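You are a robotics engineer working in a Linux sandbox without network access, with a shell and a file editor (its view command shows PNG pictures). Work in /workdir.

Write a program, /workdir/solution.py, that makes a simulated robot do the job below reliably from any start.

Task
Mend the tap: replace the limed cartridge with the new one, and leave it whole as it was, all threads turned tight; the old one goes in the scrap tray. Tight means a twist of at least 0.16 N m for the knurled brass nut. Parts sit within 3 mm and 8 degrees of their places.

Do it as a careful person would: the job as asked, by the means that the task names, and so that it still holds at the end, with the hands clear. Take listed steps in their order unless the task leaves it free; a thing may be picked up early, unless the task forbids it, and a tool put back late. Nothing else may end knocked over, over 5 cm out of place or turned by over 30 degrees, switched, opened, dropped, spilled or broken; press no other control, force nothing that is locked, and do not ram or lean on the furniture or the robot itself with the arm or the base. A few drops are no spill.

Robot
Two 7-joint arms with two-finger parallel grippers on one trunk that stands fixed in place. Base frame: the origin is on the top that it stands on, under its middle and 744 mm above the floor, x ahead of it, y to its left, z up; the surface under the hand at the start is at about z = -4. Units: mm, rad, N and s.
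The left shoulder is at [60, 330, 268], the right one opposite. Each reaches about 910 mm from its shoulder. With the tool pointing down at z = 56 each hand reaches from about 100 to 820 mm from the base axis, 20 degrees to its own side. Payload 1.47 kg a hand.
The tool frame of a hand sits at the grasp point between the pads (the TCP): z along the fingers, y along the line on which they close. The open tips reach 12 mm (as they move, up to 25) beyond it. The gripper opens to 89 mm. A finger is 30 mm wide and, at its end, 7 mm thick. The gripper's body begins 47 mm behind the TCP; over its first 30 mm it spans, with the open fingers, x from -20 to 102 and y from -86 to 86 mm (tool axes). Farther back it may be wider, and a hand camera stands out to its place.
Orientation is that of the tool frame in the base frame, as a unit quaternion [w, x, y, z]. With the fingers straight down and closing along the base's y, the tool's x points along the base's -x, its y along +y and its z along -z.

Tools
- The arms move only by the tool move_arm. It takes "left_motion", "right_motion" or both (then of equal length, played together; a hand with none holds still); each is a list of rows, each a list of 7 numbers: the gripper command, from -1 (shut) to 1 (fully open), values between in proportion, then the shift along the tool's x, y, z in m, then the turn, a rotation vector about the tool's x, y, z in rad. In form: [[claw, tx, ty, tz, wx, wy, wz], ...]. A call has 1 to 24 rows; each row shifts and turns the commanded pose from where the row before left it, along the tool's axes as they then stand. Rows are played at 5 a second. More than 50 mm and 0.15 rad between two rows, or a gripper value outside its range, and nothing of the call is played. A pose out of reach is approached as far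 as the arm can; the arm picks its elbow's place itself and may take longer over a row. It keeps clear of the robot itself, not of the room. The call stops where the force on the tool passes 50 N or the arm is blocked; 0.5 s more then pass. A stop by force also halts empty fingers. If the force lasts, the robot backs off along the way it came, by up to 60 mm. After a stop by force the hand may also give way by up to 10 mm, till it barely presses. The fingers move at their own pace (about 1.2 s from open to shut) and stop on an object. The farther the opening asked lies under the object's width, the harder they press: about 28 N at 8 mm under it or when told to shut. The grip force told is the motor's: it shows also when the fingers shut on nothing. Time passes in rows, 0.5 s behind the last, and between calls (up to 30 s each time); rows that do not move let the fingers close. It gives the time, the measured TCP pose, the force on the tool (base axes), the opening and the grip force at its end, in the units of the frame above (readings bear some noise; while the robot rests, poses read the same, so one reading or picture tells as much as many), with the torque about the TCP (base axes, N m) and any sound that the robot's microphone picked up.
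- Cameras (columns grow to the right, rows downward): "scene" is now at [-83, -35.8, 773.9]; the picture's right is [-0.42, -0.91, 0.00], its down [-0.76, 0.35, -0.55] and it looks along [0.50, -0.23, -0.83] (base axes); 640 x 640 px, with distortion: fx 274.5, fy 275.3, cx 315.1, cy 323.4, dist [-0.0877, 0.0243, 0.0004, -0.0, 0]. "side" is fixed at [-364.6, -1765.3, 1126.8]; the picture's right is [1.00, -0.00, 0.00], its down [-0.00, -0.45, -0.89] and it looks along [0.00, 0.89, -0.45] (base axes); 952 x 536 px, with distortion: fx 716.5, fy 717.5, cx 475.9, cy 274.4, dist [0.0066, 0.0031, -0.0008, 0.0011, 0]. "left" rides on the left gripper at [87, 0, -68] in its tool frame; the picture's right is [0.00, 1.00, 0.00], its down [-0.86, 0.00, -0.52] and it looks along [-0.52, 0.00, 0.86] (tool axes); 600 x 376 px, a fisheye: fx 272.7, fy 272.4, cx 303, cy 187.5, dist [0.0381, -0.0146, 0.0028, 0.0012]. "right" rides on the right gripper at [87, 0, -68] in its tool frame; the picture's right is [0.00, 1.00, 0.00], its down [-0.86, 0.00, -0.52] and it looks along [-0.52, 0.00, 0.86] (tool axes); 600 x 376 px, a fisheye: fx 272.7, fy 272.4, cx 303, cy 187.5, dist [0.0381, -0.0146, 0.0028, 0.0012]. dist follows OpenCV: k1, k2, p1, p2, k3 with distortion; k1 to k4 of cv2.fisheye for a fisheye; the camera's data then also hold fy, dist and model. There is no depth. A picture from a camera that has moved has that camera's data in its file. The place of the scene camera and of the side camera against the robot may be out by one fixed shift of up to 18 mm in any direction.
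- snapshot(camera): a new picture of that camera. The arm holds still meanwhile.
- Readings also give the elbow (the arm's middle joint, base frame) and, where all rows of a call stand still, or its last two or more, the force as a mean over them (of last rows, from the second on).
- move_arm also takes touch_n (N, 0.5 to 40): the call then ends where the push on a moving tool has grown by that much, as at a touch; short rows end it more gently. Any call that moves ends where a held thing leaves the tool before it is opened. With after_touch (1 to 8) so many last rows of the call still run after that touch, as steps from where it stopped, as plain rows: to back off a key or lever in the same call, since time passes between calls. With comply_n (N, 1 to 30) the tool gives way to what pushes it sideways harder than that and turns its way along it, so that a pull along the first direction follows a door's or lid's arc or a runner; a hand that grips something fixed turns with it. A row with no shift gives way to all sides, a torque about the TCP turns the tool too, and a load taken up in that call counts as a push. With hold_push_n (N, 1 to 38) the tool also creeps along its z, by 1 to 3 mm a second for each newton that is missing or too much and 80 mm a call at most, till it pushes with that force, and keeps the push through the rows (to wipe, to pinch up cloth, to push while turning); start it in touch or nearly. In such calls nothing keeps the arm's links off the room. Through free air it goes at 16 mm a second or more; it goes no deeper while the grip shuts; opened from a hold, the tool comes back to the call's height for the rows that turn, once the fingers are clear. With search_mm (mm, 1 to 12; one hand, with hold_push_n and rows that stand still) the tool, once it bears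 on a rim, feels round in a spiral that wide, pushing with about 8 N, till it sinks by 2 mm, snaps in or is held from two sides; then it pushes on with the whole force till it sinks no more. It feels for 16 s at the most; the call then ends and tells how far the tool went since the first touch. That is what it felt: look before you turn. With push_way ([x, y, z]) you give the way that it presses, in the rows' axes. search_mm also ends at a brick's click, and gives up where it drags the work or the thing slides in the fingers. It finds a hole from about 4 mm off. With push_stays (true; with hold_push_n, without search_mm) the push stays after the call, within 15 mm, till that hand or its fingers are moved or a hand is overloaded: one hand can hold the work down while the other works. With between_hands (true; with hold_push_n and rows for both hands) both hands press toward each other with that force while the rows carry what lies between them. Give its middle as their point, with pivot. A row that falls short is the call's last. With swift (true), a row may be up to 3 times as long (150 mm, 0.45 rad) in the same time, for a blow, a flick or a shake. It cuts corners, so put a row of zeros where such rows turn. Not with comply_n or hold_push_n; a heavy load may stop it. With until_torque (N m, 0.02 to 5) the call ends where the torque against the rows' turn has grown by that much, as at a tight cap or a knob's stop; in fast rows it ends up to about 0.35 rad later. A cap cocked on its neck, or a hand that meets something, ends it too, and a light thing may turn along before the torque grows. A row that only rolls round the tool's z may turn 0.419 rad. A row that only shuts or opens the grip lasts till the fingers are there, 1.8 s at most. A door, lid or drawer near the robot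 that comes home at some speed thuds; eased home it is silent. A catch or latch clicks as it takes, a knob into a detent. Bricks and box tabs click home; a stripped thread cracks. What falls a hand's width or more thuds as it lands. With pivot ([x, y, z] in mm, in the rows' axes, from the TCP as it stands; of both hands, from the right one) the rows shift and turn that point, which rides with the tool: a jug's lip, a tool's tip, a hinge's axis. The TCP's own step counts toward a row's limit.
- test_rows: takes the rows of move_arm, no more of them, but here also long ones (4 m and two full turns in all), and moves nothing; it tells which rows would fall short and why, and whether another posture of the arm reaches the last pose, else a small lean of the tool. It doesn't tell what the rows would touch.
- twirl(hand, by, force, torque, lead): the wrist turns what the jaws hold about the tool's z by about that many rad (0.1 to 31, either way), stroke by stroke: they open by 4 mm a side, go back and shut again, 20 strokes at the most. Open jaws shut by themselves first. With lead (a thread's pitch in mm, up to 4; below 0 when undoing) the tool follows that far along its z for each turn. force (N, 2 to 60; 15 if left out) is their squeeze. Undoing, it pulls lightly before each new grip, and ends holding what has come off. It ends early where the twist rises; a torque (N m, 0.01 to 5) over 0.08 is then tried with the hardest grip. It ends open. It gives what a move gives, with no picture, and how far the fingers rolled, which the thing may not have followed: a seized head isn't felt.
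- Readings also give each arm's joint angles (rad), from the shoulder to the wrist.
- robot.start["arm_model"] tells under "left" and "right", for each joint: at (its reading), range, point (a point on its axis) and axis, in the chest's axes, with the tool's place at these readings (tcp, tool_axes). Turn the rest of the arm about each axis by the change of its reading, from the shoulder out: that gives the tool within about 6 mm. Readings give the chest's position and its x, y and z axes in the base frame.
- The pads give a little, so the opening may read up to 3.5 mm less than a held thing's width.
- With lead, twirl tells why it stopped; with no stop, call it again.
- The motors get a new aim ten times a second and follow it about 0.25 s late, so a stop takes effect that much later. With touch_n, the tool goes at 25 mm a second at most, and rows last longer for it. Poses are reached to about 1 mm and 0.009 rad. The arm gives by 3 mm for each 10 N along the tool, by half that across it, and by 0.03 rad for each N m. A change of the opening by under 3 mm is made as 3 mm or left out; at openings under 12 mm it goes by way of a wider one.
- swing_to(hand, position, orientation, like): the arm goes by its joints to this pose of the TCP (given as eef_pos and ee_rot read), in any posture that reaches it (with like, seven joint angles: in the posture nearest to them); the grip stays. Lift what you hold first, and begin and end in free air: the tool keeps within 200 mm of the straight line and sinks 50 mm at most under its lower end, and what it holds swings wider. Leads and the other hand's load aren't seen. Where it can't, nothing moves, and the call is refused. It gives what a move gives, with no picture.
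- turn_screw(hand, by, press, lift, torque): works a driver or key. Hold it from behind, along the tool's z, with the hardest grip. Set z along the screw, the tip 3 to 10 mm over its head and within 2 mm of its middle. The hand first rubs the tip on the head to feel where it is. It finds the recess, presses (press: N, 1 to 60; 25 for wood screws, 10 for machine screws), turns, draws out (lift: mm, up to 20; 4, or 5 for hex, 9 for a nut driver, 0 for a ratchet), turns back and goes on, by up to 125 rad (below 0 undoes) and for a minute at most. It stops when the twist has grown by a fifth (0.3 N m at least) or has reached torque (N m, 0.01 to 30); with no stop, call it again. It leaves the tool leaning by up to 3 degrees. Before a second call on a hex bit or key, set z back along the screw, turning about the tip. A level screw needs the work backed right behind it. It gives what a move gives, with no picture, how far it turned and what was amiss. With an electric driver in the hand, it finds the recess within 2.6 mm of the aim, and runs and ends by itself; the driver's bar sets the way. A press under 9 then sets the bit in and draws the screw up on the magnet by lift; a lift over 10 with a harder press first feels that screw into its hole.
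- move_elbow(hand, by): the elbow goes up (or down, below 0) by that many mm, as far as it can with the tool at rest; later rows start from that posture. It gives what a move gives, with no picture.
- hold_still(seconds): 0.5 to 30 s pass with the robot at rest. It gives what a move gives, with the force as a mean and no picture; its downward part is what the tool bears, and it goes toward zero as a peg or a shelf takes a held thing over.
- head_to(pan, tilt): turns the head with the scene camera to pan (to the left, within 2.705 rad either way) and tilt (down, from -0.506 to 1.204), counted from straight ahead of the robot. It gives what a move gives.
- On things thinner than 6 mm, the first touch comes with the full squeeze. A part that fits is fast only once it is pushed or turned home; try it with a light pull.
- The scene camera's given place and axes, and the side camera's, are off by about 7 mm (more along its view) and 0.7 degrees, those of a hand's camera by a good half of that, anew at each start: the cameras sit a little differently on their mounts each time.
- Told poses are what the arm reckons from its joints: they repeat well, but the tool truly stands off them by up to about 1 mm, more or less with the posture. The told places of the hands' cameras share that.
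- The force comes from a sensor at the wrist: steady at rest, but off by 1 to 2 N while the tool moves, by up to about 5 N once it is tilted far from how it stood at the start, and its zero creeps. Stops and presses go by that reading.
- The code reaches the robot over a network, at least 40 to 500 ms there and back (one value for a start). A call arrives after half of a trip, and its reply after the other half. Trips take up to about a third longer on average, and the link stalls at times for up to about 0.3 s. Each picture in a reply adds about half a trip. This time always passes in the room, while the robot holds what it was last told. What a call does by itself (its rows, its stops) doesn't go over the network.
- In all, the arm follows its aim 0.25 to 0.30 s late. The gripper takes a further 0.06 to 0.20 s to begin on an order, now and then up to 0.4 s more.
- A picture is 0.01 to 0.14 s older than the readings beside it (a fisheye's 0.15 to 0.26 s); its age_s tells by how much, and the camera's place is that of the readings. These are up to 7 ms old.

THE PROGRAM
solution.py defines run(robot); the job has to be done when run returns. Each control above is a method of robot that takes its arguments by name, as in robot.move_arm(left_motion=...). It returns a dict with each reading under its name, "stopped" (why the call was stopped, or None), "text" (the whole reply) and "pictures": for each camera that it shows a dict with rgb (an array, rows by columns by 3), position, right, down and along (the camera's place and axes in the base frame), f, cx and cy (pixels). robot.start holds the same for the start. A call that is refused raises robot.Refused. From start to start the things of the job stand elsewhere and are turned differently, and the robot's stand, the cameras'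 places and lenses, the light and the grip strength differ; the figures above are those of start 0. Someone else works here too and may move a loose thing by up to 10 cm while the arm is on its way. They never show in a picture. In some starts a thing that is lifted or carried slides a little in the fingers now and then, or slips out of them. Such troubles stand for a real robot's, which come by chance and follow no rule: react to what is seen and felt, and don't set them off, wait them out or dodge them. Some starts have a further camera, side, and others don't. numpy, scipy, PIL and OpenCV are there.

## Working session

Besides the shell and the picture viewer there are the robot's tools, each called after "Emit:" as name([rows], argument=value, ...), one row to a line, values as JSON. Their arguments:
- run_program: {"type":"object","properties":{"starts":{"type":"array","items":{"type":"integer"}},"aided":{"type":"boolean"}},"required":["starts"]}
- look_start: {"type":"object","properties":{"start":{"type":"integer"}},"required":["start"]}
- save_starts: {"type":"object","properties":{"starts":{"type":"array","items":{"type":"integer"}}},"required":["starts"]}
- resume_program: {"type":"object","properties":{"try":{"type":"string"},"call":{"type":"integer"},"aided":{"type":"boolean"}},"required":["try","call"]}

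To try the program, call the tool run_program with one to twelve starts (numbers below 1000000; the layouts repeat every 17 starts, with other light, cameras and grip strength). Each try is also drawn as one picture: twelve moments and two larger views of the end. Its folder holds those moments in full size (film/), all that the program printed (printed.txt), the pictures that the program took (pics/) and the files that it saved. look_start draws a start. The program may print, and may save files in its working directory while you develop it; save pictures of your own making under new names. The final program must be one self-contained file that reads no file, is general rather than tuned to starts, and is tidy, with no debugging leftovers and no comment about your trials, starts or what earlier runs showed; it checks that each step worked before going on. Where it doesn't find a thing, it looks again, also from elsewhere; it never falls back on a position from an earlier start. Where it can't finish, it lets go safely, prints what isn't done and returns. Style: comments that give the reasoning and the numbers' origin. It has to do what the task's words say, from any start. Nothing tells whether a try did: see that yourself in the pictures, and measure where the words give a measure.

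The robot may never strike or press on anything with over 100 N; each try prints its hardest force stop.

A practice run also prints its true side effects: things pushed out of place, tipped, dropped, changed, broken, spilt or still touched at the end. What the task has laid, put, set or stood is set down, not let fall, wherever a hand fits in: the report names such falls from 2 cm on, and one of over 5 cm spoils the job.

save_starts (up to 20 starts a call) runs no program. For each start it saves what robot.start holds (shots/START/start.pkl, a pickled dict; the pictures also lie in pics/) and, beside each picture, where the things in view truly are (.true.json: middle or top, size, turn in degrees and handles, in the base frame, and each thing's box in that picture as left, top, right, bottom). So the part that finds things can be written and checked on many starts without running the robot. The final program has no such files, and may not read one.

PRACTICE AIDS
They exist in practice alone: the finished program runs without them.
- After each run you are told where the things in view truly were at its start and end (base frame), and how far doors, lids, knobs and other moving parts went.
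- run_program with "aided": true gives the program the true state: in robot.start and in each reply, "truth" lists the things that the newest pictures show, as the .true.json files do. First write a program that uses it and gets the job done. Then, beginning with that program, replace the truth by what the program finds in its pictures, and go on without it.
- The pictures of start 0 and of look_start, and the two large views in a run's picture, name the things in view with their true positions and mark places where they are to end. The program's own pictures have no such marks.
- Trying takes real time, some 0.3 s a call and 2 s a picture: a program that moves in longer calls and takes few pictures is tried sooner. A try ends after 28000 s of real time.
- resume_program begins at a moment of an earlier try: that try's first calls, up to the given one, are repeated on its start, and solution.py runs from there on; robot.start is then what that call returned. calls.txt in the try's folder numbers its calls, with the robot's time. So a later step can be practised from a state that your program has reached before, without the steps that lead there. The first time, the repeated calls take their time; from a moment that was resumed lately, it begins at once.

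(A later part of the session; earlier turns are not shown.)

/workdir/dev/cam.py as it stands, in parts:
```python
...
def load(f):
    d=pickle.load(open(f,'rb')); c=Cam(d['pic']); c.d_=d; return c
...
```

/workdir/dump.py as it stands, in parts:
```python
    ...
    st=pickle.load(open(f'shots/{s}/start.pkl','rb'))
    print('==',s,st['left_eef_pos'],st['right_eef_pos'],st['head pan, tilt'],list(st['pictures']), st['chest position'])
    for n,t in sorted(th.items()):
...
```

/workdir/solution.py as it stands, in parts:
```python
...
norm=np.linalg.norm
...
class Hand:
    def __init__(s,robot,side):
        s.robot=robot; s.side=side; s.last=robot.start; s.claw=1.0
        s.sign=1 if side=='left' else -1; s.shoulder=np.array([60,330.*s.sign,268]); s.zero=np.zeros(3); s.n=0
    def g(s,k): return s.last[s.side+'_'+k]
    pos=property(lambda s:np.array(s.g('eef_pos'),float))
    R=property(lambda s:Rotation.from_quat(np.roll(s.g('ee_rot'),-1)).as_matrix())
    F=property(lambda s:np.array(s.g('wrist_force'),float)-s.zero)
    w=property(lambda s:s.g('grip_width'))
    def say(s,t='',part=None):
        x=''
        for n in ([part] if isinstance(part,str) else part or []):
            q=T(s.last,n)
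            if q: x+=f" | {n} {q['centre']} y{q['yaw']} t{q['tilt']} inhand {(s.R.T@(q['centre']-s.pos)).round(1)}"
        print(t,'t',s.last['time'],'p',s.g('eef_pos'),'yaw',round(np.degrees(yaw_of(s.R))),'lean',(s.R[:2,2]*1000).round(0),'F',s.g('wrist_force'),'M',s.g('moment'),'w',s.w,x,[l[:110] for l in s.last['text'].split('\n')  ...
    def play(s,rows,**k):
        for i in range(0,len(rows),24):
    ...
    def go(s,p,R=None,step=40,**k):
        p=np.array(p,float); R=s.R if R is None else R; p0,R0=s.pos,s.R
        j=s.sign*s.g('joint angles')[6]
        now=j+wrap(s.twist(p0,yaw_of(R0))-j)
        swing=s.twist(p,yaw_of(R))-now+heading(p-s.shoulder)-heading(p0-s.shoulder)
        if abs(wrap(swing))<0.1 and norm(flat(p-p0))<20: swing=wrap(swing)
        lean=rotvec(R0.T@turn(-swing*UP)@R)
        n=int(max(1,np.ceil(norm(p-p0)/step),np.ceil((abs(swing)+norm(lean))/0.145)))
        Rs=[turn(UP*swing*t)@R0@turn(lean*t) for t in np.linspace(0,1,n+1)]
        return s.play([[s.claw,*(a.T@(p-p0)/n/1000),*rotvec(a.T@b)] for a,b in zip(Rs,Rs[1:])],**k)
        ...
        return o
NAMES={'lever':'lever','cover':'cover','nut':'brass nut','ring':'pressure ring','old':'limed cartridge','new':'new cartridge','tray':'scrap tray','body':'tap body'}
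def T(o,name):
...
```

```bash
cd /workdir; grep -E "^(main|spot|PULL|out|loosen|stroke|EVENT|FOUND|TOUCH| press|screw|tighten|DONE|grip2|relaxed2|over tap)" runs/012_start0/printed.txt | cut -c1-215 | sed 's/\[.stopped in row.*/ST/' | head -80
```

```text
main right [np.float64(426.13743690635124), np.float64(646.0814544956534)]
PULL lever 9.8 t 23.7 p [265.9, -101.5, 160.7] yaw -166 lean [1. 6.] F [-0.1, -0.4, -0.5] M [0.02, 0.0, 0.0] w 32.0  | lever [237.0, -109.0, 147.0] y-76.0 t0 inhand [-29.9   0.2  13.6] | body [241.0, -108.0, 50.0] y
out t 24.9 p [265.9, -102.6, 183.4] yaw -166 lean [3. 6.] F [-0.3, 0.2, -0.8] M [-0.04, -0.05, 0.0] w 32.0  | lever [237.0, -110.0, 169.0] y-76.0 t0 inhand [-29.9   0.1  14.3] | body [241.0, -108.0, 50.0] y-76.0 t0 
spot lever (np.float64(79.71061095076486), array([250.59263485,  79.6689657 ,   8.        ]), np.float64(3.3340803720558743), 180, 29, np.float64(37.49784717973381), np.float64(65.51942809610924))
grip2 t 55.0 p [266.2, -102.0, 114.1] yaw -165 lean [-1. -4.] F [-0.2, -0.3, 0.1] M [0.01, -0.02, 0.0] w 55.6  []
relaxed2 t 55.0 p [266.2, -102.0, 114.1] yaw -165 lean [-1. -4.] F [-0.2, -0.3, 0.1] M [0.01, -0.02, 0.0] w 55.6  []
PULL cover 5.8 t 57.6 p [266.2, -102.2, 120.0] yaw -165 lean [-1. -4.] F [-0.1, 0.1, -0.3] M [-0.02, -0.02, 0.0] w 55.6  | cover [265.0, -102.0, 106.0] y-76.0 t0 inhand [-1.1 -0.6 14. ] | body [241.0, -109.0, 50.0] 
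out t 59.8 p [265.7, -102.1, 192.6] yaw -165 lean [ 2. -2.] F [0.1, -0.1, -0.3] M [0.0, 0.01, 0.01] w 55.6  | cover [265.0, -102.0, 179.0] y-76.0 t0 inhand [-0.7 -0.3 13.6] | body [241.0, -109.0, 50.0] y-76.0 t0 inh
spot cover (np.float64(72.75866460861894), array([268.3101208 , 166.48565584,   8.        ]), np.float64(4.315127193418207), 260, 67, np.float64(34.871818546718366), np.float64(44.60613406745725))
loosen t 89.4 p [265.7, -102.5, 110.5] yaw 102 lean [-4. -5.] F [-1.5, -1.8, -0.1] M [-0.03, -0.02, -0.28] w 46.8  | nut [265.0, -102.0, 99.0] y-75.0 t0 inhand [-0.7  0.5 11.5] []
loosen t 90.2 p [265.7, -102.4, 110.5] yaw 103 lean [-4. -5.] F [-1.6, -2.2, -0.1] M [-0.02, -0.02, -0.29] w 46.8  | nut [265.0, -102.0, 99.0] y-74.0 t0 inhand [-0.6  0.5 11.5] []
loosen t 91.0 p [265.7, -102.4, 110.5] yaw 104 lean [-4. -5.] F [0.0, 0.0, -0.1] M [-0.01, -0.01, -0.27] w 46.8  | nut [265.0, -102.0, 99.0] y-73.0 t0 inhand [-0.6  0.5 11.5] []
loosen t 91.8 p [265.7, -102.4, 110.5] yaw 106 lean [-4. -5.] F [0.3, 0.6, 0.0] M [-0.05, -0.01, -0.28] w 46.8  | nut [265.0, -102.0, 99.0] y-72.0 t0 inhand [-0.6  0.5 11.5] []
stroke t 95.5 p [265.7, -102.7, 111.6] yaw -6 lean [-6.  2.] F [-3.9, -0.6, -0.2] M [-0.01, -0.03, -0.02] w 46.8  | nut [265.0, -102.0, 101.0] y176.0 t0 inhand [ 0.7  0.6 10.6] []
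stroke t 107.4 p [265.7, -102.7, 111.9] yaw -6 lean [-2.  2.] F [-2.8, -3.7, 1.4] M [0.3, -0.14, -0.03] w 45.2  | nut [266.0, -102.0, 102.0] y69.0 t0 inhand [-0.2  0.7  9.9] []
stroke t 119.0 p [266.4, -102.6, 113.3] yaw -6 lean [-2.  2.] F [-0.6, -0.3, 0.8] M [0.01, -0.02, -0.03] w 46.8  | nut [266.0, -102.0, 103.0] y-39.0 t0 inhand [ 0.4  0.5 10.3] []
stroke t 129.5 p [266.1, -102.6, 114.3] yaw -6 lean [0. 2.] F [-0.7, -0.4, 1.1] M [0.0, 0.01, 0.03] w 46.4  | nut [266.0, -102.0, 105.0] y-147.0 t0 inhand [0.2 0.6 9.3] []
stroke t 139.8 p [265.9, -102.4, 115.7] yaw -6 lean [-4. -2.] F [0.0, 0.2, -0.5] M [-0.04, -0.01, 0.01] w 46.4  | nut [266.0, -102.0, 106.0] y105.0 t0 inhand [-0.1  0.4  9.7] []
PULL nut 0.9 t 143.2 p [265.8, -102.5, 123.6] yaw -6 lean [-6. -2.] F [-0.1, -0.2, -0.5] M [0.04, 0.0, 0.0] w 46.4  | nut [266.0, -102.0, 115.0] y105.0 t0 inhand [-0.2  0.5  8.6] | body [242.0, -109.0, 50.0] y-75.0 
out t 145.2 p [265.9, -102.2, 187.1] yaw -6 lean [-6. -2.] F [-0.1, -0.2, -0.9] M [0.03, -0.01, 0.0] w 46.4  | nut [266.0, -102.0, 178.0] y105.0 t0 inhand [-0.1  0.2  9.1] | body [242.0, -109.0, 50.0] y-75.0 t0 inha
spot nut (np.float64(49.41878999875129), array([302.17918619,  30.64425416,   8.        ]), np.float64(5.22103512847612), 120, 67, np.float64(32.98265341342321), np.float64(31.665965324260043))
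PULL ring 0.4 t 173.6 p [265.9, -101.8, 134.6] yaw -61 lean [0. 4.] F [-0.2, 0.3, -0.3] M [-0.04, -0.03, 0.0] w 28.1  | ring [266.0, -101.0, 114.0] y-75.0 t0 inhand [ 0.6  0.4 20.6] | body [242.0, -109.0, 50.0] y-75
out t 175.2 p [266.2, -102.2, 182.7] yaw -61 lean [0. 4.] F [0.2, 0.1, -0.3] M [-0.02, 0.02, 0.01] w 28.1  | ring [266.0, -102.0, 162.0] y-75.0 t0 inhand [ 0.2 -0.1 20.7] | body [242.0, -109.0, 50.0] y-75.0 t0 inhan
spot ring (np.float64(57.15120425750827), array([173.12985459,  -1.53135796,   8.        ]), np.float64(4.852125981221996), 120, -66, np.float64(35.87882091629993), np.float64(41.60999513772718))
PULL old 13.2 t 202.0 p [265.6, -102.1, 134.5] yaw -132 lean [-0. -4.] F [-1.6, 0.2, -13.2] M [-0.01, 0.14, 0.02] w 18.0  | old [265.0, -102.0, 113.0] y-75.0 t0 inhand [-0.3 -0.6 21.5] | body [241.0, -108.0, 51.0] y
out t 203.3 p [266.8, -101.0, 168.4] yaw -132 lean [ 4. -5.] F [0.1, -0.2, -0.6] M [0.03, 0.01, 0.01] w 18.0  | old [267.0, -101.0, 147.0] y-75.0 t0 inhand [ 0.1  0.  21.4] | body [242.0, -108.0, 50.0] y-76.0 t0 inh
FOUND new moved 0.0 tilt 0
grip2 t 243.3 p [382.0, -272.0, 68.5] yaw -170 lean [-4. -4.] F [-0.1, 0.2, -0.2] M [-0.02, -0.06, 0.01] w 18.0  | new [382.0, -272.0, 48.0] y80.0 t1 inhand [ 0.1 -0.1 20.5] []
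over tap t 252.4 p [265.2, -101.4, 164.3] yaw -170 lean [-8. -1.] F [-0.3, 0.4, -0.6] M [-0.05, -0.05, 0.01] w 17.3  | new [265.0, -101.0, 140.0] y85.0 t0 inhand [ 0.1 -0.4 24.3] []
TOUCH new at 84.2 t 257.6 p [266.6, -101.5, 153.2] yaw -170 lean [-4.  6.] F [-0.1, -0.3, 0.3] M [-0.03, 0.02, 0.01] w 17.3  | new [266.0, -101.0, 129.0] y84.0 t0 inhand [-0.4 -0.4 24.2] ST
 press 83.3 t 258.6 p [266.2, -102.0, 152.3] yaw -170 lean [-6.  3.] F [-1.6, -1.9, 4.1] M [-0.13, 0.07, 0.01] w 17.3  | new [266.0, -102.0, 129.0] y84.0 t0 inhand [-0.1  0.1 23.3] []
 press 83.2 t 259.7 p [266.2, -102.0, 152.2] yaw -170 lean [-6.  3.] F [-3.7, -3.4, 10.0] M [-0.15, 0.14, 0.03] w 17.3  | new [266.0, -102.0, 129.0] y84.0 t0 inhand [-0.1  0.1 23.2] []
 press 79.2 t 260.7 p [266.4, -101.9, 148.2] yaw -170 lean [-6.  3.] F [-1.4, -1.1, 4.7] M [-0.11, 0.06, 0.02] w 17.3  | new [267.0, -102.0, 125.0] y84.0 t0 inhand [ 0.7  0.3 23.2] []
 press 77.5 t 261.7 p [266.7, -101.8, 146.5] yaw -170 lean [-8.  1.] F [-2.6, -2.4, 6.7] M [-0.14, 0.11, 0.02] w 17.3  | new [267.0, -102.0, 123.0] y84.0 t0 inhand [ 0.4  0.3 23.5] []
 press 74.8 t 262.7 p [266.6, -101.9, 143.8] yaw -170 lean [-8.  1.] F [-2.7, -2.7, 6.6] M [-0.13, 0.13, 0.02] w 17.3  | new [267.0, -102.0, 120.0] y84.0 t0 inhand [ 0.6  0.2 23.8] []
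 press 72.3 t 263.8 p [266.5, -102.1, 141.3] yaw -170 lean [-4.  4.] F [-1.6, -1.1, 6.2] M [-0.07, 0.06, 0.02] w 17.3  | new [267.0, -102.0, 118.0] y84.0 t0 inhand [ 0.6  0.1 23.3] []
 press 69.5 t 264.8 p [266.7, -102.1, 138.5] yaw -170 lean [-6.  1.] F [-2.3, -2.1, 6.6] M [-0.13, 0.06, 0.01] w 17.3  | new [267.0, -102.0, 115.0] y84.0 t0 inhand [ 0.4  0.  23.5] []
 press 67.2 t 265.8 p [266.6, -102.4, 136.2] yaw -170 lean [-4.  4.] F [-1.8, -0.6, 6.5] M [-0.09, 0.05, 0.02] w 17.3  | new [267.0, -102.0, 112.0] y84.0 t0 inhand [ 0.6 -0.2 24.2] []
 press 64.6 t 266.8 p [266.5, -102.4, 133.6] yaw -170 lean [-4.  4.] F [-1.5, -0.5, 6.4] M [-0.04, 0.04, 0.02] w 17.3  | new [267.0, -102.0, 110.0] y84.0 t0 inhand [ 0.6 -0.2 23.6] []
 press 62.0 t 267.9 p [266.7, -102.4, 131.0] yaw -170 lean [-4.  4.] F [-2.1, -1.0, 7.5] M [-0.07, 0.08, 0.03] w 17.3  | new [267.0, -102.0, 107.0] y84.0 t0 inhand [ 0.5 -0.2 24. ] []
 press 61.9 t 268.9 p [266.6, -102.3, 130.9] yaw -170 lean [-4.  4.] F [-5.0, -3.4, 14.4] M [-0.14, 0.08, -0.01] w 17.3  | new [267.0, -102.0, 107.0] y84.0 t0 inhand [ 0.5 -0.1 23.9] []
 press 61.9 t 269.9 p [266.6, -102.2, 130.9] yaw -170 lean [-2.  4.] F [-7.0, -5.1, 19.6] M [-0.19, 0.11, -0.01] w 17.3  | new [267.0, -102.0, 107.0] y84.0 t0 inhand [ 0.5 -0.  23.9] []
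 press 61.9 t 270.9 p [266.7, -102.1, 130.9] yaw -170 lean [-4.  4.] F [-8.7, -7.0, 24.7] M [-0.22, 0.15, 0.0] w 17.6  | new [267.0, -102.0, 107.0] y84.0 t0 inhand [ 0.4  0.1 23.9] []
DONE t 276.0 p [265.4, -102.3, 189.2] yaw -170 lean [0. 0.] F [0.0, 0.3, -0.2] M [-0.04, 0.0, 0.01] w 36.4  | new [266.0, -102.0, 107.0] y84.0 t0 inhand [ 0.6 -0.2 82.2] | body [242.0, -108.0, 50.0] y-76.0 t0 inhand
FOUND ring moved 1.0 tilt 0
grip2 t 297.1 p [173.5, -1.8, 34.3] yaw -55 lean [-3.  6.] F [-0.2, 0.1, 0.2] M [-0.05, -0.02, 0.02] w 28.1  | ring [173.0, -1.0, 14.0] y-98.0 t0 inhand [ 0.8  0.  20.3] []
over tap t 302.9 p [265.8, -101.6, 185.2] yaw -55 lean [-2.  1.] F [-0.3, 0.4, -0.3] M [-0.06, -0.05, 0.02] w 28.1  | ring [265.0, -101.0, 164.0] y-98.0 t0 inhand [ 0.9 -0.3 21.2] []
TOUCH ring at 113.6 t 309.4 p [266.0, -102.5, 147.8] yaw -55 lean [-1. -2.] F [-0.1, 0.3, -0.1] M [-0.04, -0.01, 0.01] w 28.1  | ring [266.0, -101.0, 127.0] y-98.0 t0 inhand [ 1.2  0.9 20.8] ST
DONE t 312.0 p [266.4, -101.9, 188.6] yaw -55 lean [-2.  1.] F [0.0, 0.4, -0.1] M [-0.05, 0.0, 0.01] w 47.2  | ring [266.0, -102.0, 108.0] y-99.0 t0 inhand [ 0.  -0.3 80.6] | body [242.0, -108.0, 50.0] y-76.0 t0 inh
FOUND nut moved 0.0 tilt 0
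grip2 t 334.4 p [301.9, 30.4, 38.2] yaw 2 lean [2. 2.] F [-0.4, 0.4, 0.0] M [-0.06, -0.06, 0.01] w 46.1  | nut [302.0, 31.0, 26.0] y50.0 t0 inhand [-0.1  0.6 12.2] []
over tap t 340.2 p [265.8, -102.3, 188.6] yaw -7 lean [6. 2.] F [-0.4, 0.5, -0.8] M [-0.07, -0.06, 0.01] w 45.5  | nut [266.0, -102.0, 176.0] y41.0 t0 inhand [-0.1  0.3 12.6] []
TOUCH nut at 79.8 t 352.8 p [265.9, -102.3, 117.8] yaw -6 lean [0. 2.] F [0.3, -1.8, 0.8] M [-0.07, -0.07, 0.01] w 45.5  | nut [266.0, -102.0, 105.0] y41.0 t0 inhand [-0.1  0.3 12.8] ST
screw t 357.9 p [266.0, -101.9, 117.0] yaw 102 lean [-3.  3.] F [2.7, -3.3, 2.9] M [-0.1, -0.02, 0.05] w 45.5  | nut [266.0, -102.0, 104.0] y149.0 t0 inhand [ 0.1 -0.  13. ] []
screw t 371.7 p [266.1, -102.1, 114.2] yaw 102 lean [-3. -0.] F [2.1, -2.9, 2.8] M [-0.05, -0.04, 0.05] w 46.8  | nut [266.0, -102.0, 102.0] y-104.0 t0 inhand [-0.1  0.  12.2] []
screw t 387.9 p [266.2, -102.0, 111.6] yaw 102 lean [-0.  3.] F [-1.4, -0.8, 2.6] M [-0.06, -0.03, -0.02] w 46.4  | nut [266.0, -102.0, 101.0] y3.0 t0 inhand [-0.   0.2 10.6] []
screw t 402.4 p [266.1, -102.1, 109.4] yaw 102 lean [-3. -0.] F [2.0, -2.2, 0.0] M [-0.01, -0.07, 0.03] w 46.4  | nut [266.0, -102.0, 100.0] y112.0 t0 inhand [-0.1  0.1  9.4] []
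screw t 414.2 p [265.7, -102.0, 107.9] yaw -61 lean [-3.  2.] F [-0.6, -1.0, 0.0] M [-0.06, 0.02, -0.17] w 46.8  | nut [266.0, -102.0, 99.0] y56.0 t0 inhand [-0.2  0.3  8.9] ST
tighten t 415.8 p [265.7, -102.0, 107.9] yaw -61 lean [-3.  2.] F [-0.6, -1.2, 2.9] M [-0.06, 0.01, 0.18] w 46.8  | nut [266.0, -102.0, 99.0] y56.0 t0 inhand [-0.2  0.3  8.9] | body [242.0, -108.0, 50.0] y-76.0 t0 i
tighten t 416.6 p [265.7, -101.9, 107.9] yaw -62 lean [-3.  2.] F [-1.1, -1.5, 2.6] M [-0.05, -0.04, 0.21] w 46.8  | nut [266.0, -102.0, 99.0] y55.0 t0 inhand [-0.3  0.2  8.9] | body [242.0, -108.0, 50.0] y-76.0 t0 
tighten t 417.5 p [265.7, -101.9, 107.9] yaw -63 lean [-2.  1.] F [-0.9, -1.7, 2.8] M [-0.04, -0.01, 0.22] w 46.8  | nut [266.0, -102.0, 99.0] y54.0 t0 inhand [-0.2  0.2  8.9] | body [242.0, -108.0, 50.0] y-76.0 t0 
tighten t 418.3 p [265.7, -101.9, 107.9] yaw -64 lean [-2.  1.] F [-0.7, -1.5, 3.1] M [-0.04, 0.02, 0.23] w 46.8  | nut [266.0, -102.0, 99.0] y53.0 t0 inhand [-0.2  0.2  8.9] | body [242.0, -108.0, 50.0] y-76.0 t0 i
tighten t 419.1 p [265.8, -101.9, 107.9] yaw -66 lean [-2.  1.] F [-0.4, -1.4, 2.9] M [-0.01, 0.04, 0.24] w 46.8  | nut [266.0, -102.0, 99.0] y52.0 t0 inhand [-0.2  0.2  8.9] | body [242.0, -108.0, 50.0] y-76.0 t0 i
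tighten t 419.9 p [265.8, -101.9, 107.9] yaw -66 lean [-2.  1.] F [-1.0, -1.3, 3.1] M [-0.03, 0.0, 0.26] w 46.8  | nut [266.0, -102.0, 99.0] y51.0 t0 inhand [-0.2  0.2  8.9] | body [242.0, -108.0, 50.0] y-76.0 t0 in
tighten t 420.8 p [265.8, -101.9, 107.9] yaw -68 lean [-4.  1.] F [-1.0, -1.3, 3.1] M [-0.02, 0.0, 0.27] w 46.8  | nut [266.0, -102.0, 99.0] y49.0 t0 inhand [-0.2  0.2  8.9] | body [242.0, -108.0, 50.0] y-76.0 t0 in
tighten t 421.6 p [265.8, -101.9, 107.9] yaw -69 lean [-4.  1.] F [-0.7, -1.2, 3.1] M [-0.03, 0.01, 0.29] w 46.8  | nut [266.0, -102.0, 99.0] y48.0 t0 inhand [-0.2  0.2  8.9] | body [242.0, -108.0, 50.0] y-76.0 t0 i
DONE t 424.6 p [265.7, -102.5, 188.7] yaw -69 lean [-3.  2.] F [-0.2, 0.2, -0.1] M [-0.02, -0.04, 0.01] w 65.2  | nut [266.0, -102.0, 99.0] y48.0 t0 inhand [ 0.1  0.7 89.7] | body [242.0, -108.0, 50.0] y-76.0 t0 inh
FOUND cover moved 1.0 tilt 0
grip2 t 444.7 p [267.3, 167.0, 43.4] yaw -13 lean [ 3. -6.] F [0.0, 0.0, 0.3] M [0.03, -0.04, 0.02] w 54.4  | cover [266.0, 167.0, 30.0] y-24.0 t0 inhand [ 1.3 -0.2 13.4] []
over tap t 451.4 p [265.7, -101.9, 193.7] yaw -46 lean [-0.  4.] F [0.0, 0.3, -0.4] M [-0.03, -0.02, 0.01] w 54.4  | cover [265.0, -102.0, 181.0] y-57.0 t1 inhand [ 0.4 -0.6 12.7] []
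TOUCH cover at 70.7 t 466.4 p [266.1, -101.9, 114.2] yaw -46 lean [-3. -7.] F [-0.2, 0.0, 0.4] M [-0.02, -0.04, 0.01] w 54.4  | cover [266.0, -102.0, 101.0] y-57.0 t0 inhand [ 0.  -0.  13.2] ST
 press 70.6 t 467.5 p [266.3, -102.2, 114.1] yaw -46 lean [-2. -6.] F [-0.4, 0.2, 4.7] M [-0.06, 0.0, 0.01] w 54.4  | cover [266.0, -102.0, 101.0] y-57.0 t0 inhand [ 0.4 -0.  13.1] []
 press 70.4 t 468.5 p [266.9, -101.5, 113.9] yaw -46 lean [-4. -5.] F [-2.8, -2.2, 12.2] M [-0.1, 0.04, 0.01] w 54.4  | cover [266.0, -101.0, 101.0] y-57.0 t0 inhand [ 1.  -0.2 12.9] []
 press 69.2 t 469.5 p [266.4, -101.8, 112.7] yaw -46 lean [-5. -7.] F [-3.4, -4.1, 15.3] M [-0.17, 0.07, 0.02] w 54.4  | cover [266.0, -102.0, 100.0] y-57.0 t0 inhand [ 0.1 -0.3 12.7] ['heard: snap']
 press 68.1 t 470.6 p [266.2, -101.6, 111.6] yaw -46 lean [-4. -5.] F [-4.5, -4.3, 19.0] M [-0.14, 0.14, 0.12] w 54.4  | cover [266.0, -102.0, 100.0] y-58.0 t0 inhand [-0.1 -0.3 11.6] []
 press 66.2 t 471.6 p [266.1, -101.5, 109.7] yaw -46 lean [-4. -5.] F [-5.4, -5.0, 20.5] M [-0.16, 0.12, 0.12] w 54.0  | cover [266.0, -102.0, 100.0] y-60.0 t0 inhand [-0.3 -0.4  9.7] []
 press 62.4 t 472.6 p [266.2, -101.8, 105.9] yaw -46 lean [-3. -1.] F [-3.6, -1.9, 18.0] M [-0.07, 0.09, 0.1] w 53.6  | cover [266.0, -102.0, 100.0] y-61.0 t0 inhand [-0.  -0.3  5.9] []
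 press 62.4 t 473.6 p [266.2, -101.8, 105.9] yaw -46 lean [-2.  1.] F [-5.2, -3.5, 22.9] M [-0.11, 0.15, 0.1] w 53.6  | cover [266.0, -102.0, 100.0] y-61.0 t0 inhand [-0.  -0.3  5.9] []
DONE t 479.1 p [265.8, -100.5, 187.8] yaw -46 lean [-3. -3.] F [-0.3, 0.0, -0.3] M [0.01, -0.06, 0.02] w 74.0  | cover [266.0, -102.0, 100.0] y-61.0 t0 inhand [-1.2 -0.5 87.8] | body [242.0, -108.0, 50.0] y-76.0 t0 
FOUND lever moved 1.0 tilt 13
```

```bash
cd /workdir && grep -E "^(main|spot|PULL|out|loosen|EVENT)" runs/012_start3/printed.txt | cut -c1-250
```

```text
main left [np.float64(485.6707044997485), np.float64(771.7425642832309)]
PULL lever 4.7 t 27.9 p [403.1, 175.7, 160.0] yaw 125 lean [ 5. -7.] F [0.0, 0.2, -0.6] M [-0.05, -0.01, 0.0] w 31.9  | lever [387.0, 199.0, 146.0] y-145.0 t0 inhand [-28.4  -0.2  13.7] | body [389.0, 196.0, 50.0] y-145.0 t0 inhand [-2.570e+01 -1.000
out t 29.2 p [402.6, 176.1, 183.5] yaw 125 lean [ 3. -6.] F [0.2, 0.1, -0.7] M [-0.04, 0.02, 0.01] w 31.9  | lever [386.0, 200.0, 169.0] y-145.0 t0 inhand [-29.2  -0.2  14.3] | body [389.0, 196.0, 50.0] y-145.0 t0 inhand [-25.1  -0.4 133.3] []
spot lever (np.float64(79.26977835234467), array([567.08108463, 254.48834926,   8.        ]), np.float64(2.2080503481759837), 180, 29, np.float64(37.49784717973382), np.float64(65.51942809610921))
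PULL cover 9.7 t 66.5 p [403.1, 175.2, 119.4] yaw 123 lean [ 4. -2.] F [0.2, 0.2, -0.5] M [-0.04, 0.02, 0.01] w 55.6  | cover [403.0, 175.0, 106.0] y-145.0 t0 inhand [ 0.1  0.2 13.4] | body [389.0, 196.0, 50.0] y-145.0 t0 inhand [-25.4   0.5  69.3] [
out t 68.8 p [404.2, 174.8, 191.9] yaw 123 lean [ 4. -2.] F [0.2, 0.1, -0.4] M [-0.02, 0.03, 0.0] w 55.6  | cover [404.0, 175.0, 179.0] y-145.0 t0 inhand [-0.3  0.1 12.9] | body [389.0, 196.0, 50.0] y-145.0 t0 inhand [-26.6   1.3 141.8] []
spot cover (np.float64(76.65979812302935), array([228.95008972, -28.81306042,   8.        ]), np.float64(1.225145661130039), -260, 67, np.float64(36.827682433193196), np.float64(46.7))
loosen t 96.0 p [403.5, 175.1, 111.2] yaw 30 lean [ 1. -2.] F [0.1, 0.6, 0.2] M [-0.02, -0.01, -0.3] w 46.8  | nut [403.0, 175.0, 99.0] y-145.0 t0 inhand [ 0.5  0.2 12.2] []
loosen t 96.9 p [403.5, 175.1, 111.2] yaw 32 lean [ 1. -2.] F [0.5, 0.5, 0.3] M [-0.02, 0.04, -0.3] w 46.8  | nut [403.0, 175.0, 99.0] y-143.0 t0 inhand [ 0.5  0.2 12.2] []
loosen t 97.9 p [403.5, 175.1, 111.3] yaw 33 lean [ 1. -2.] F [0.5, 0.5, 0.1] M [-0.02, 0.03, -0.29] w 46.8  | nut [403.0, 175.0, 99.0] y-142.0 t0 inhand [ 0.5  0.2 12.3] []
loosen t 98.9 p [403.5, 175.1, 111.3] yaw 34 lean [ 1. -2.] F [0.3, 0.5, 0.0] M [-0.02, 0.03, -0.31] w 46.8  | nut [403.0, 175.0, 99.0] y-141.0 t0 inhand [ 0.5  0.2 12.3] []
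PULL nut 1.1 t 152.4 p [403.8, 174.9, 125.8] yaw -78 lean [ 2. -1.] F [0.0, -0.3, -1.0] M [0.04, -0.02, -0.01] w 46.8  | nut [403.0, 176.0, 114.0] y35.0 t0 inhand [ 1.3 -0.6 11.8] | body [389.0, 196.0, 50.0] y-145.0 t0 inhand [ 23.8 -10.3  75.8] []
out t 154.6 p [403.4, 175.2, 186.0] yaw -78 lean [ 2. -1.] F [-0.2, -0.2, -1.3] M [0.02, -0.04, 0.0] w 46.8  | nut [403.0, 176.0, 175.0] y35.0 t0 inhand [ 0.9 -0.2 11. ] | body [389.0, 196.0, 50.0] y-145.0 t0 inhand [ 23.5 -10.1 136. ] []
spot nut (np.float64(54.988729576740056), array([453.04424822, 313.65709613,   8.        ]), np.float64(3.5714648476727264), 120, -85, np.float64(34.87473191849533), np.float64(38.18004474706379))
PULL ring 0.1 t 184.0 p [403.1, 174.6, 135.6] yaw -155 lean [0. 0.] F [-0.3, 0.0, -0.3] M [0.0, -0.04, -0.01] w 28.3  | ring [403.0, 175.0, 114.0] y-145.0 t0 inhand [ 0.1 -0.4 21.6] | body [389.0, 196.0, 50.0] y-145.0 t0 inhand [ -3.8 -25.3  85.6] []
out t 185.8 p [402.8, 174.8, 183.3] yaw -155 lean [-0.  2.] F [-0.1, -0.4, -0.4] M [0.05, -0.02, -0.01] w 28.3  | ring [403.0, 175.0, 162.0] y-145.0 t0 inhand [ 0.3 -0.1 21.3] | body [389.0, 196.0, 50.0] y-145.0 t0 inhand [ -3.7 -24.8 133.3] []
spot ring (np.float64(59.74769332449494), array([654.90915275, 269.44668648,   8.        ]), np.float64(3.511584752360791), 260, 67, np.float64(37.17262902657849), np.float64(58.59276852256018))
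PULL old 14.6 t 220.4 p [402.7, 175.1, 134.4] yaw 155 lean [1. 4.] F [-0.5, 0.1, -14.6] M [0.04, -0.02, 0.01] w 18.1  | old [402.0, 176.0, 112.0] y-145.0 t0 inhand [-1.  -0.4 22.4] | body [388.0, 196.0, 53.0] y-145.0 t2 inhand [-22.  -12.6  81.5] []
out t 221.8 p [403.8, 174.8, 167.2] yaw 155 lean [0. 2.] F [-0.1, 0.0, -14.1] M [-0.06, -0.07, 0.0] w 18.1  | old [403.0, 175.0, 145.0] y-145.0 t0 inhand [-0.8  0.2 22.2] | body [390.0, 194.0, 84.0] y-145.0 t3 inhand [-20.5 -11.6  83.2] []
```

```bash
cd /workdir && cat > dev/p0.py <<'E'
"""Mend the tap: swap its limed cartridge for the new one and put it together again.

One hand does the work; the other holds the tap down when a part sits faster than the tap
is heavy. Lengths are in mm, angles in rad, forces in N. Heights count from the board's top.
"""
from dataclasses import dataclass
from itertools import product

import cv2
import numpy as np
from numpy.linalg import norm
from scipy.optimize import least_squares
from scipy.spatial import cKDTree
from scipy.spatial.transform import Rotation

UP = np.array([0.0, 0.0, 1.0])


class Trouble(Exception):
    """A step that did not work out."""


@dataclass(eq=False)
class Part:
    """A part of the tap, as measured. Its own heights count from its foot."""
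    name: str
    radius: float
    height: float
    width: float    # across the place where it is gripped
    tips: float     # height of the fingertips in that grip
    seat: float     # height of its foot on the whole tap
    meets: float    # height of its foot where it first has to fit closely
    straddle: float  # opening at which the fingertips bear on its top and miss the stem
    push: float     # force that it may take to go home
    at: np.ndarray = None   # where its foot is while it stands loose
    way: float = 0.0        # heading of the lever's arm

    @property
    def hold(self):
        """Height of the TCP over the foot in the grip."""
        return self.tips + tip_reach(self.width)

    @property
    def gape(self):
        return self.width + 18


# ---------------------------------------------------------------- geometry

def turn(vector):
    return Rotation.from_rotvec(vector).as_matrix()


def rotvec(matrix):
    return Rotation.from_matrix(matrix).as_rotvec()


def wrap(angle):
    return (angle + np.pi) % (2 * np.pi) - np.pi


def heading(vector):
    return np.arctan2(vector[1], vector[0])


def level(angle):
    return np.stack([np.cos(angle), np.sin(angle), 0 * angle], -1)


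def flat(vector):
    return np.asarray(vector) * [1.0, 1.0, 0.0]


def lean(toward, angle):
    """The turn that tips an upright thing toward a heading."""
    return turn(level(toward + np.pi / 2) * angle)


def down(yaw):
    """Tool axes with the fingers straight down and the hand camera looking toward yaw."""
    return turn(UP * yaw) @ np.diag([-1.0, 1.0, -1.0])


def yaw_of(axes):
    """Inverse of down(); a lean of the tool is left out."""
    return np.arctan2(-axes[1, 0] - axes[0, 1], axes[1, 1] - axes[0, 0])


def tip_reach(opening):
    """How far the tips stand beyond the TCP: they swing on 55 mm links, from 12 mm to 25 mm."""
    return np.sqrt(55.0 ** 2 - (opening / 2 - 8.9) ** 2) - 30.0


def hand_points(opening):
    """Points, 25 mm apart at most, that fill the gripper and the wrist, in the tool's axes."""
    half, tip = opening / 2, tip_reach(opening)
    boxes = [((-15, 15), (half, half + 7), (tip, tip)),              # fingertip
             ((-15, 15), (half, half + 14), (tip - 38, tip - 20)),   # finger
             ((-18, 18), (half + 10, half + 40), (-47, -18)),        # its links
             ((-30, 38), (0, 56), (-150, -55)),                      # body
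             ((45, 102), (0, 25), (-97, -47)),                       # camera
             ((-60, -60), (0, 30), (-110, -75)),                     # box opposite the camera
             ((-48, 48), (0, 48), (-290, -170))]                     # wrist
    points = np.array([point for box in boxes for point in product(
        *(np.linspace(a, b, int(np.ceil((b - a) / 25)) + 1) for a, b in box))])
    return np.vstack([points, points * [1, -1, 1]])


# ---------------------------------------------------------------- the arms

class Rig:
    """The robot and its newest readings."""

    def __init__(self, robot):
        self.robot, self.reading = robot, robot.start


class Hand:
    GIVE = np.array([0.15, 0.15, 0.3])   # mm per N with the tool down, from the data sheet

    def __init__(self, rig, side):
        self.rig, self.side = rig, side
        self.sign = 1 if side == "left" else -1
        self.shoulder = np.array([60.0, 330.0 * self.sign, 268.0])
        self.claw, self.zero = 1.0, np.zeros(3)

    def read(self, name):
        return np.array(self.rig.reading[f"{self.side}_{name}"], float)

    @property
    def pos(self):
        return self.read("eef_pos")

    @property
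    def axes(self):
        return Rotation.from_quat(np.roll(self.read("ee_rot"), -1)).as_matrix()

    @property
    def force(self):
        return self.read("wrist_force") - self.zero

    @property
    def opening(self):
        return float(self.read("grip_width"))

    def tare(self):
        self.zero = self.read("wrist_force")

    def span(self, point):
        """Level distance of a point from the shoulder."""
        return norm(flat(point - self.shoulder), axis=-1)

    def easy_yaw(self, point):
        """The yaw at which the last joint is in the middle of its range over this point."""
        return heading(self.shoulder - point)

    def twist(self, pos=None, axes=None):
        """About how far the last joint is from the middle of its range, now or at a pose."""
        if pos is not None:
            return wrap(yaw_of(axes) - self.easy_yaw(pos))
        joint = self.sign * self.read("joint angles")[6]
        return joint + wrap(self.twist(self.pos, self.axes) - joint)

    def rows(self, poses, step=45.0, swing=0.14):
        """Rows along straight lines through poses. The tool turns the way its last joint can."""
        pos, axes, twist, rows = self.pos, self.axes, self.twist(), []
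        for goal, goal_axes in poses:
            spin = (self.twist(goal, goal_axes) - twist
                    + wrap(self.easy_yaw(goal) - self.easy_yaw(pos)))
            tilt = rotvec(axes.T @ turn(-spin * UP) @ goal_axes)
            count = int(max(norm(goal - pos) / step, (abs(spin) + norm(tilt)) / swing)) + 1
            frames = [turn(UP * spin * t) @ axes @ turn(tilt * t)
                      for t in np.linspace(0, 1, count + 1)]
            rows += [self.row(a.T @ (goal - pos) / count, rotvec(a.T @ b))
                     for a, b in zip(frames, frames[1:])]
            pos, axes, twist = goal, goal_axes, self.twist(goal, goal_axes)
        return rows

    def row(self, shift=(0, 0, 0), spin=(0, 0, 0)):
        return [self.claw, *(float(s) / 1000 for s in shift), *map(float, spin)]

    def play(self, rows, **options):
        """Play rows; False if the move was stopped, as by a touch that was asked for."""
        for first in range(0, len(rows), 24):
            self.rig.reading = self.rig.robot.move_arm(
                **{f"{self.side}_motion": rows[first:first + 24]}, **options)
            if self.rig.reading["stopped"]:
                if not options:
                    raise Trouble(f"the {self.side} arm was stopped: {self.rig.reading['stopped']}")
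                return False
        return True

    def can_reach(self, poses):
        reply = self.rig.robot.test_rows(**{f"{self.side}_motion": self.rows(poses, 200, 0.6)})
        return "every row is in reach" in reply["text"]

    def go(self, pos, axes=None, step=45.0, within=3.0):
        """Move through free air. A pose out of reach raises no stop, so the arrival is checked."""
        axes = self.axes if axes is None else axes
        for _ in range(3):
            self.play(self.rows([(pos, axes)], step))
            miss = max(norm(self.pos - pos), 60 * norm(rotvec(self.axes.T @ axes)))
            if miss < within:
                return
        if miss > max(within, 3.0):
            raise Trouble(f"the {self.side} arm does not reach {pos.round()}")

    def shift(self, by, step=45.0, **options):
        count = int(norm(by) / step) + 1
        return self.play([self.row(self.axes.T @ by / count)] * count, **options)

    def roll(self, angle, rise=0.0, step=0.4, **options):
        """Turn about the tool's own axis, anticlockwise as seen from above."""
        count = int(abs(angle) / step) + 1
        return self.play([self.row(-UP * rise / count, -UP * angle / count)] * count, **options)

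    def grip(self, opening):
        claw = float(np.clip(opening / 88.7 * 2 - 1, -1, 1))
        if claw != self.claw:
            self.claw = claw
            self.play([self.row()])

    def touch_down(self, depth, step=1.5):
        """Sink till something bears; short rows keep the force after the stop's delay low."""
        self.tare()
        return not self.shift(-UP * depth, step, touch_n=2.5)

    def relax(self):
        """Give way till the arm no longer strains against what it holds."""
        for _ in range(3):
            if norm(self.force) > 1.5:
                self.shift(self.force * self.GIVE)


E
cat > dev/p2.py <<'E'
# ---------------------------------------------------------------- room on the bench

class Bench:
    """Where things are, and where that leaves room for the hands."""

    def __init__(self, tap, facing, parts):
        self.tap = tap          # the tap's axis at the board's top
        self.facing = facing    # heading from the spout's mouth to the tap and on to the leaflet
        self.parts = parts
        self.tray = None

    def place(self, left, back):
        return self.tap + level(self.facing + np.pi / 2) * left + level(self.facing) * back

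    def local(self, points):
        """Inverse of place(), with the height: (left, back, up)."""
        return (points - self.tap) @ np.array([level(self.facing + np.pi / 2), level(self.facing), UP]).T

    def posts(self, skip):
        """What stands around the tap, as upright cylinders: foot, radius, height."""
        posts = [(np.array([60.0, y, 0]), 80, 330) for y in (-330, 330)]   # the arms' bases
        posts += [(np.zeros(3), 70, 900), (self.place(260, -25), 15, 14)]  # the trunk, a small block
        if self.tray is not None:
            posts.append((self.tray, 72, 25))
        for part in self.parts:
            if part.at is not None and part is not skip:
                posts.append((part.at, part.radius, part.height))
                if part.name == "lever":
                    posts += [(part.at + level(part.way) * d, 14, 25) for d in (30, 48, 65)]
        return posts

    def tap_posts(self):
        return [(self.tap, 30, 140)] + [(self.place(0, -d), 12, 62) for d in range(40, 95, 10)]

    def clearance(self, points, posts):
        feet, radii, heights = map(np.array, zip(*posts))
        beside = norm(flat(points[:, None] - feet), axis=2) - radii
        return np.maximum(beside, points[:, 2:] - self.tap[2] - heights).min()

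    def leaflet_clearance(self, points):
        """The leaflet stands 155 mm or more behind the tap, leans back and is 255 mm high."""
        _, back, up = self.local(points).T
        return np.maximum(0.9 * (150 + 0.45 * up - back), up - 255).min()

    def room(self, points, skip=None):
        """Least distance of points from anything but the mat and the part to skip."""
        plate = [(self.place(a, b), 20, 10) for a, b in product((-42, 0, 42), repeat=2)]
        return min(self.clearance(points, self.posts(skip) + self.tap_posts() + plate),
                   self.leaflet_clearance(points))

    def yaw_room(self, hand, part, foot):
        """The yaws that the wrist allows for gripping a part at a place, and the room at each."""
        yaws = hand.easy_yaw(foot) + np.arange(-11, 12) * np.pi / 16
        points = hand_points(part.gape)
        return yaws, np.array([self.room(foot + UP * part.hold + points @ down(yaw).T, part)
                               for yaw in yaws])

    def free_spot(self, hand, other, part):
        """A place on the mat and a yaw at which to set down what the hand holds."""
        spots = []
        for left, back in product(range(-260, 261, 20), range(-85, 106, 19)):
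            foot = self.place(left, back)
            free = self.room(foot[None], part) - part.radius
            if 280 < hand.span(foot) < 660 and free > 20:
                # The lever and the cover come off first and go back last: they go farthest.
                far = norm(foot - self.tap) * (0.02 if part.name in ("lever", "cover") else -0.02)
                spots.append((0.5 * min(free, 60) + far - 0.5 * max(0, 270 - other.span(foot)), foot))
        now, choices = yaw_of(hand.axes), []
        for merit, foot in sorted(spots, key=lambda spot: -spot[0])[:25]:
            yaws, rooms = self.yaw_room(hand, part, foot)
            merit += 15 * np.mean(rooms > 15)
            for yaw, room in zip(yaws, rooms):
                if part.name == "lever":
                    end = foot + level(part.way + yaw - now) * 70
                    left, back, _ = self.local(end)
                    room = min(room, self.room(end[None], part) - 25, 290 - abs(left), 120 - abs(back - 10))
                if room > 6:
                    choices.append((merit + min(room, 30) - 3 * abs(wrap(yaw - now)), foot, yaw))
        if not choices:
            raise Trouble(f"there is no room on the mat for the {part.name}")
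        return max(choices, key=lambda choice: choice[0])[1:]

    def holding_poses(self, helper, worker):
        """Poses, best first, with the helper's shut tips on a corner of the tap's plate.

        The helper leans away so as to leave the space over the tap to the worker.
        """
        points = hand_points(0)
        tips = points[:, 2] > tip_reach(0) - 1
        fingers = points[:, 2] > -15
        taken = cKDTree(worker.pos + hand_points(worker.opening) @ worker.axes.T)
        around, tap, poses = self.posts(None), self.tap_posts(), []
        for corner, aside, angle, twist in product(self.facing + np.pi / 4 + np.arange(4) * np.pi / 2,
                                                   np.linspace(-0.9, 0.9, 7), (0.45, 0.6, 0.75),
                                                   np.linspace(-2.1, 2.1, 11)):
            spot = self.tap + level(corner) * 48 + UP * 8
            axes = lean(corner + aside, angle) @ down(helper.easy_yaw(spot) + twist)
            body = points @ axes.T
            pos = spot - flat(body[tips].mean(0)) - UP * body[:, 2].min()
            body += pos
            wrist = norm(pos - axes[:, 2] * 247 - helper.shoulder)
            if body[tips, 2].min() > spot[2] + 0.1 or not 250 < wrist < 700:
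                continue
            gap = taken.query(body, distance_upper_bound=60)[0].min()
            if gap < 18 or self.clearance(body[fingers], tap) < 4:
                continue
            way_in = np.vstack([body, body[::3] - axes[:, 2] * 90, body[::3] - axes[:, 2] * 180])
            room = min(self.clearance(body, around), self.clearance(body[~fingers], tap),
                       self.leaflet_clearance(way_in), body[~fingers, 2].min() - self.tap[2])
            if room > 8:
                toward = np.cos(corner + aside - helper.easy_yaw(spot))
                poses.append((min(room, 22) + 0.5 * min(gap, 60) + 0.1 * min(wrist, 380)
                              + 10 * min(toward, 0.6) - 2 * abs(twist), pos, axes))
        return [pose[1:] for pose in sorted(poses, key=lambda pose: -pose[0])]


E
cat > dev/dbg.py <<'E'

# ======== development only
import pickle, time
NAMES={'lever':'lever','cover':'cover','nut':'brass nut','ring':'pressure ring','limed cartridge':'limed cartridge','new cartridge':'new cartridge','tray':'scrap tray','body':'tap body'}
def T(o,name):
    for t in o.get('truth') or []:
        if NAMES[name] in t['name'] and 'centre' in t and 'goal' not in t['name']: return t
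def say(s,t='',*parts):
    x=''; o=s.rig.reading
    for n in parts:
        n=getattr(n,'name',n); q=T(o,n)
        if q: x+=f" | {n} {q['centre']} y{q['yaw']} t{q['tilt']} in {(s.axes.T@(q['centre']-s.pos)).round(1).tolist()}"
    print(t,'t',o['time'],s.side[0],s.pos.tolist(),'yaw',round(np.degrees(yaw_of(s.axes))),'F',s.force.round(1).tolist(),'M',s.read('moment').tolist(),'w',s.opening,x,[l[:90] for l in o['text'].split('\n') if not l.startswith(('left','right','chest','head','time')) and 'as was asked' not in l])
Hand.say=say
_n=[0]
def snap(s,name,cam=None,**k):
    o=s.rig.robot.snapshot(camera=cam or s.side); pic=o['pictures'][cam or s.side]; _n[0]+=1; name=f'{_n[0]:02d}_{name.split()[0]}'
    pickle.dump({'pic':pic,'truth':o.get('truth'),'p':s.pos,'R':s.axes,'w':s.opening,'side':s.side,**k},open(name+'.pkl','wb'))
    return o
Hand.snap=snap
_play=Hand.play
def play(s,rows,**k):
    r=_play(s,rows,**k)
    if any(w in s.rig.reading['text'] for w in ('leant','heard','left the','slip')): s.say('  EVENT')
    return r
Hand.play=play
E
cat > dev/t1.py <<'E'
def run(robot):
    rig=Rig(robot); hands=[Hand(rig,'left'),Hand(rig,'right')]
    c=T(robot.start,'cover'); tap=np.array(c['centre'])-UP*92; a=np.radians(c['yaw']+90)
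    L=Part('lever',16,25,32,2,119.5,138.4,0,38); C=Part('cover',28,44,56,14,70,109,28,38); N=Part('new cartridge',15,78.4,18,36,60,84,0,38)
    B=Bench(tap,a,[L,C,N]); h,o=sorted(hands,key=lambda h:max(h.span(B.place(u,0)) for u in (-170,170)))
    def rest(o):
        p=np.array([340,o.sign*380,380.]); o.go(p,down(o.easy_yaw(p)+np.clip(o.twist(),-2.2,2.2)),within=30)
    rest(o)
    yaw=min((a,a+np.pi),key=lambda y:abs(wrap(y-h.easy_yaw(tap))))
    h.go(tap+UP*330,down(h.easy_yaw(tap)+np.clip(h.twist(),-2.2,2.2))); q=h.snap('top'); h.go(tap+UP*260,down(yaw)); q2=h.snap('top')
    g=lambda n:flat((T(q,n) or T(q2,n) or T(robot.start,n))['centre'])+UP*tap[2]
    B.tray=g('tray'); N.at=g('new cartridge')
    def hold():
        t0=time.process_time(); poses=B.holding_poses(o,h); o.grip(0); print('poses',len(poses),round(time.process_time()-t0,1))
        for i,(p,R) in enumerate(poses[:25]):
            way=[(p-R[:,2]*180+UP*10,R),(p+UP*10,R)]
            r=robot.test_rows(**{o.side+'_motion':o.rows(way,200,0.6)}); ok='every row is in reach' in r['text']
            print(' cand',i,'at',B.local(p).round(0),'z',B.local(tap-R[:,2]).round(2),'tw',o.twist(p,R).round(1),'wrist',norm(p-R[:,2]*247-o.shoulder).round(),r['text'][:250].replace('\n',' '))
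            if ok: break
        else: raise Trouble('no hold')
        for w in way: o.go(*w)
        o.touch_down(18); o.say('HOLD touch '+str((o.pos-p).round(1))+str(o.read('joint angles').round(1))+str(o.read('elbow')),'body')
        o.shift(-UP*4); o.say('HOLD press','body'); h.say(' main'); robot.snapshot(camera='scene')
        return way
    def pull(part):
        z=h.pos[2]; fs=[]
        for i in range(16):
            h.shift(UP*(3 if i==0 else 0.7)); fs.append(-h.force[2])
            if h.pos[2]>z+2: break
        h.say(f'PULL {part.name} {np.round(fs,1).tolist()}',part,'body')
    def press(part):
        h.grip(part.gape); top=part.seat+part.height+tip_reach(part.straddle)
        h.go(tap+UP*(top+10)); h.grip(part.straddle); h.touch_down(14); h.say(f'top {h.pos[2]-tap[2]-top:.1f}',part); fs=[]
        for i in range(20):
            h.shift(-UP*1.3+flat(h.force)*0.12); fs.append((round(h.force[2]),round(float(h.pos[2]-tap[2]-top),1)))
            if h.force[2]>36: break
        h.say(f'PRESS {part.name} {fs}',part); h.shift(UP*30); h.say('after',part)
    try:
        h.grip(L.gape); h.go(tap+UP*(L.seat+L.hold),within=.8); h.tare(); h.grip(0); h.relax()
        way=hold(); pull(L); o.shift(UP*14); o.go(*way[0]); rest(o)
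        h.touch_down(12); h.say('back',L); press(L)
        h.grip(L.gape); h.go(tap+UP*(L.seat+L.hold),within=.8); h.tare(); h.grip(0); pull(L)
        h.go(tap+UP*190); L.way=a+np.pi; p,y=B.free_spot(h,o,L); h.go(p+UP*190,down(y)); h.go(p+UP*(L.hold+12)); h.touch_down(20); h.grip(L.gape); L.at=p; L.way+=y-yaw; h.go(p+UP*190); 
        h.grip(C.gape); h.go(tap+UP*190,down(h.easy_yaw(tap)+np.clip(wrap(o.easy_yaw(tap)-h.easy_yaw(tap)),-2.2,2.2))); h.go(tap+UP*(C.seat+C.hold),within=.8); h.tare(); h.grip(0); h.relax()
        way=hold(); pull(C); o.shift(UP*14); o.go(*way[0])
        h.touch_down(12); h.say('back',C); press(C)
    except Trouble as e: print('TROUBLE',e)
    print('\n'*3000)
E
cat dev/p0.py dev/p2.py dev/dbg.py dev/t1.py > solution.py
cat > /tmp/chk.py <<'E'
exec(open('/workdir/solution.py').read())
for s in (0,3,5,7):
    d=pickle.load(open(f'/workdir/shots/{s}/start.pkl','rb'))
    import json,glob
    tr=[]
    for f in glob.glob(f'/workdir/shots/{s}/**/*.true.json',recursive=True):
        j=json.load(open(f)); tr+=j if isinstance(j,list) else j.get('things',[])
    d['truth']=tr
    class Rb: start=d
    rig=Rig(Rb); hands=[Hand(rig,'left'),Hand(rig,'right')]
    c=T(d,'cover'); tap=np.array(c['centre'])-UP*92; a=np.radians(c['yaw']+90)
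    L=Part('lever',16,25,32,2,119.5,138.4,0,38); N=Part('new cartridge',15,78.4,18,36,60,84,0,38)
    B=Bench(tap,a,[L,N]); h,o=sorted(hands,key=lambda h:max(h.span(B.place(u,0)) for u in (-170,170)))
    B.tray=flat(T(d,'tray')['centre']); N.at=flat(T(d,'new cartridge')['centre'])
    d[h.side+'_eef_pos']=tap+UP*146; d[h.side+'_ee_rot']=np.roll(Rotation.from_matrix(down(a+np.pi)).as_quat(),1)
    t0=time.time(); P=B.holding_poses(o,h); print(s,len(P),time.time()-t0,yaw_of(lean(1,.6)@down(.7)))
    t0=time.time(); print(B.free_spot(h,o,L),time.time()-t0,len(hand_points(0)))
E
python3 /tmp/chk.py
```

```text
0 9 0.12645363807678223 0.7000000000000001
(array([200.12421637,  46.47350313,   8.        ]), np.float64(-2.9088594661694964)) 0.42557549476623535 496
3 3 0.09413695335388184 0.7000000000000001
(array([567.08108463, 254.48834926,   8.        ]), np.float64(2.208366470492821)) 0.43581485748291016 496
5 1 0.11954951286315918 0.7000000000000001
(array([ 443.59823114, -185.9879143 ,   10.        ]), np.float64(-0.622605123580696)) 0.43219566345214844 496
7 23 0.10150456428527832 0.7000000000000001
(array([350.72894101,  43.53978438,   7.        ]), np.float64(4.3270854769337515)) 0.43040966987609863 496
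```

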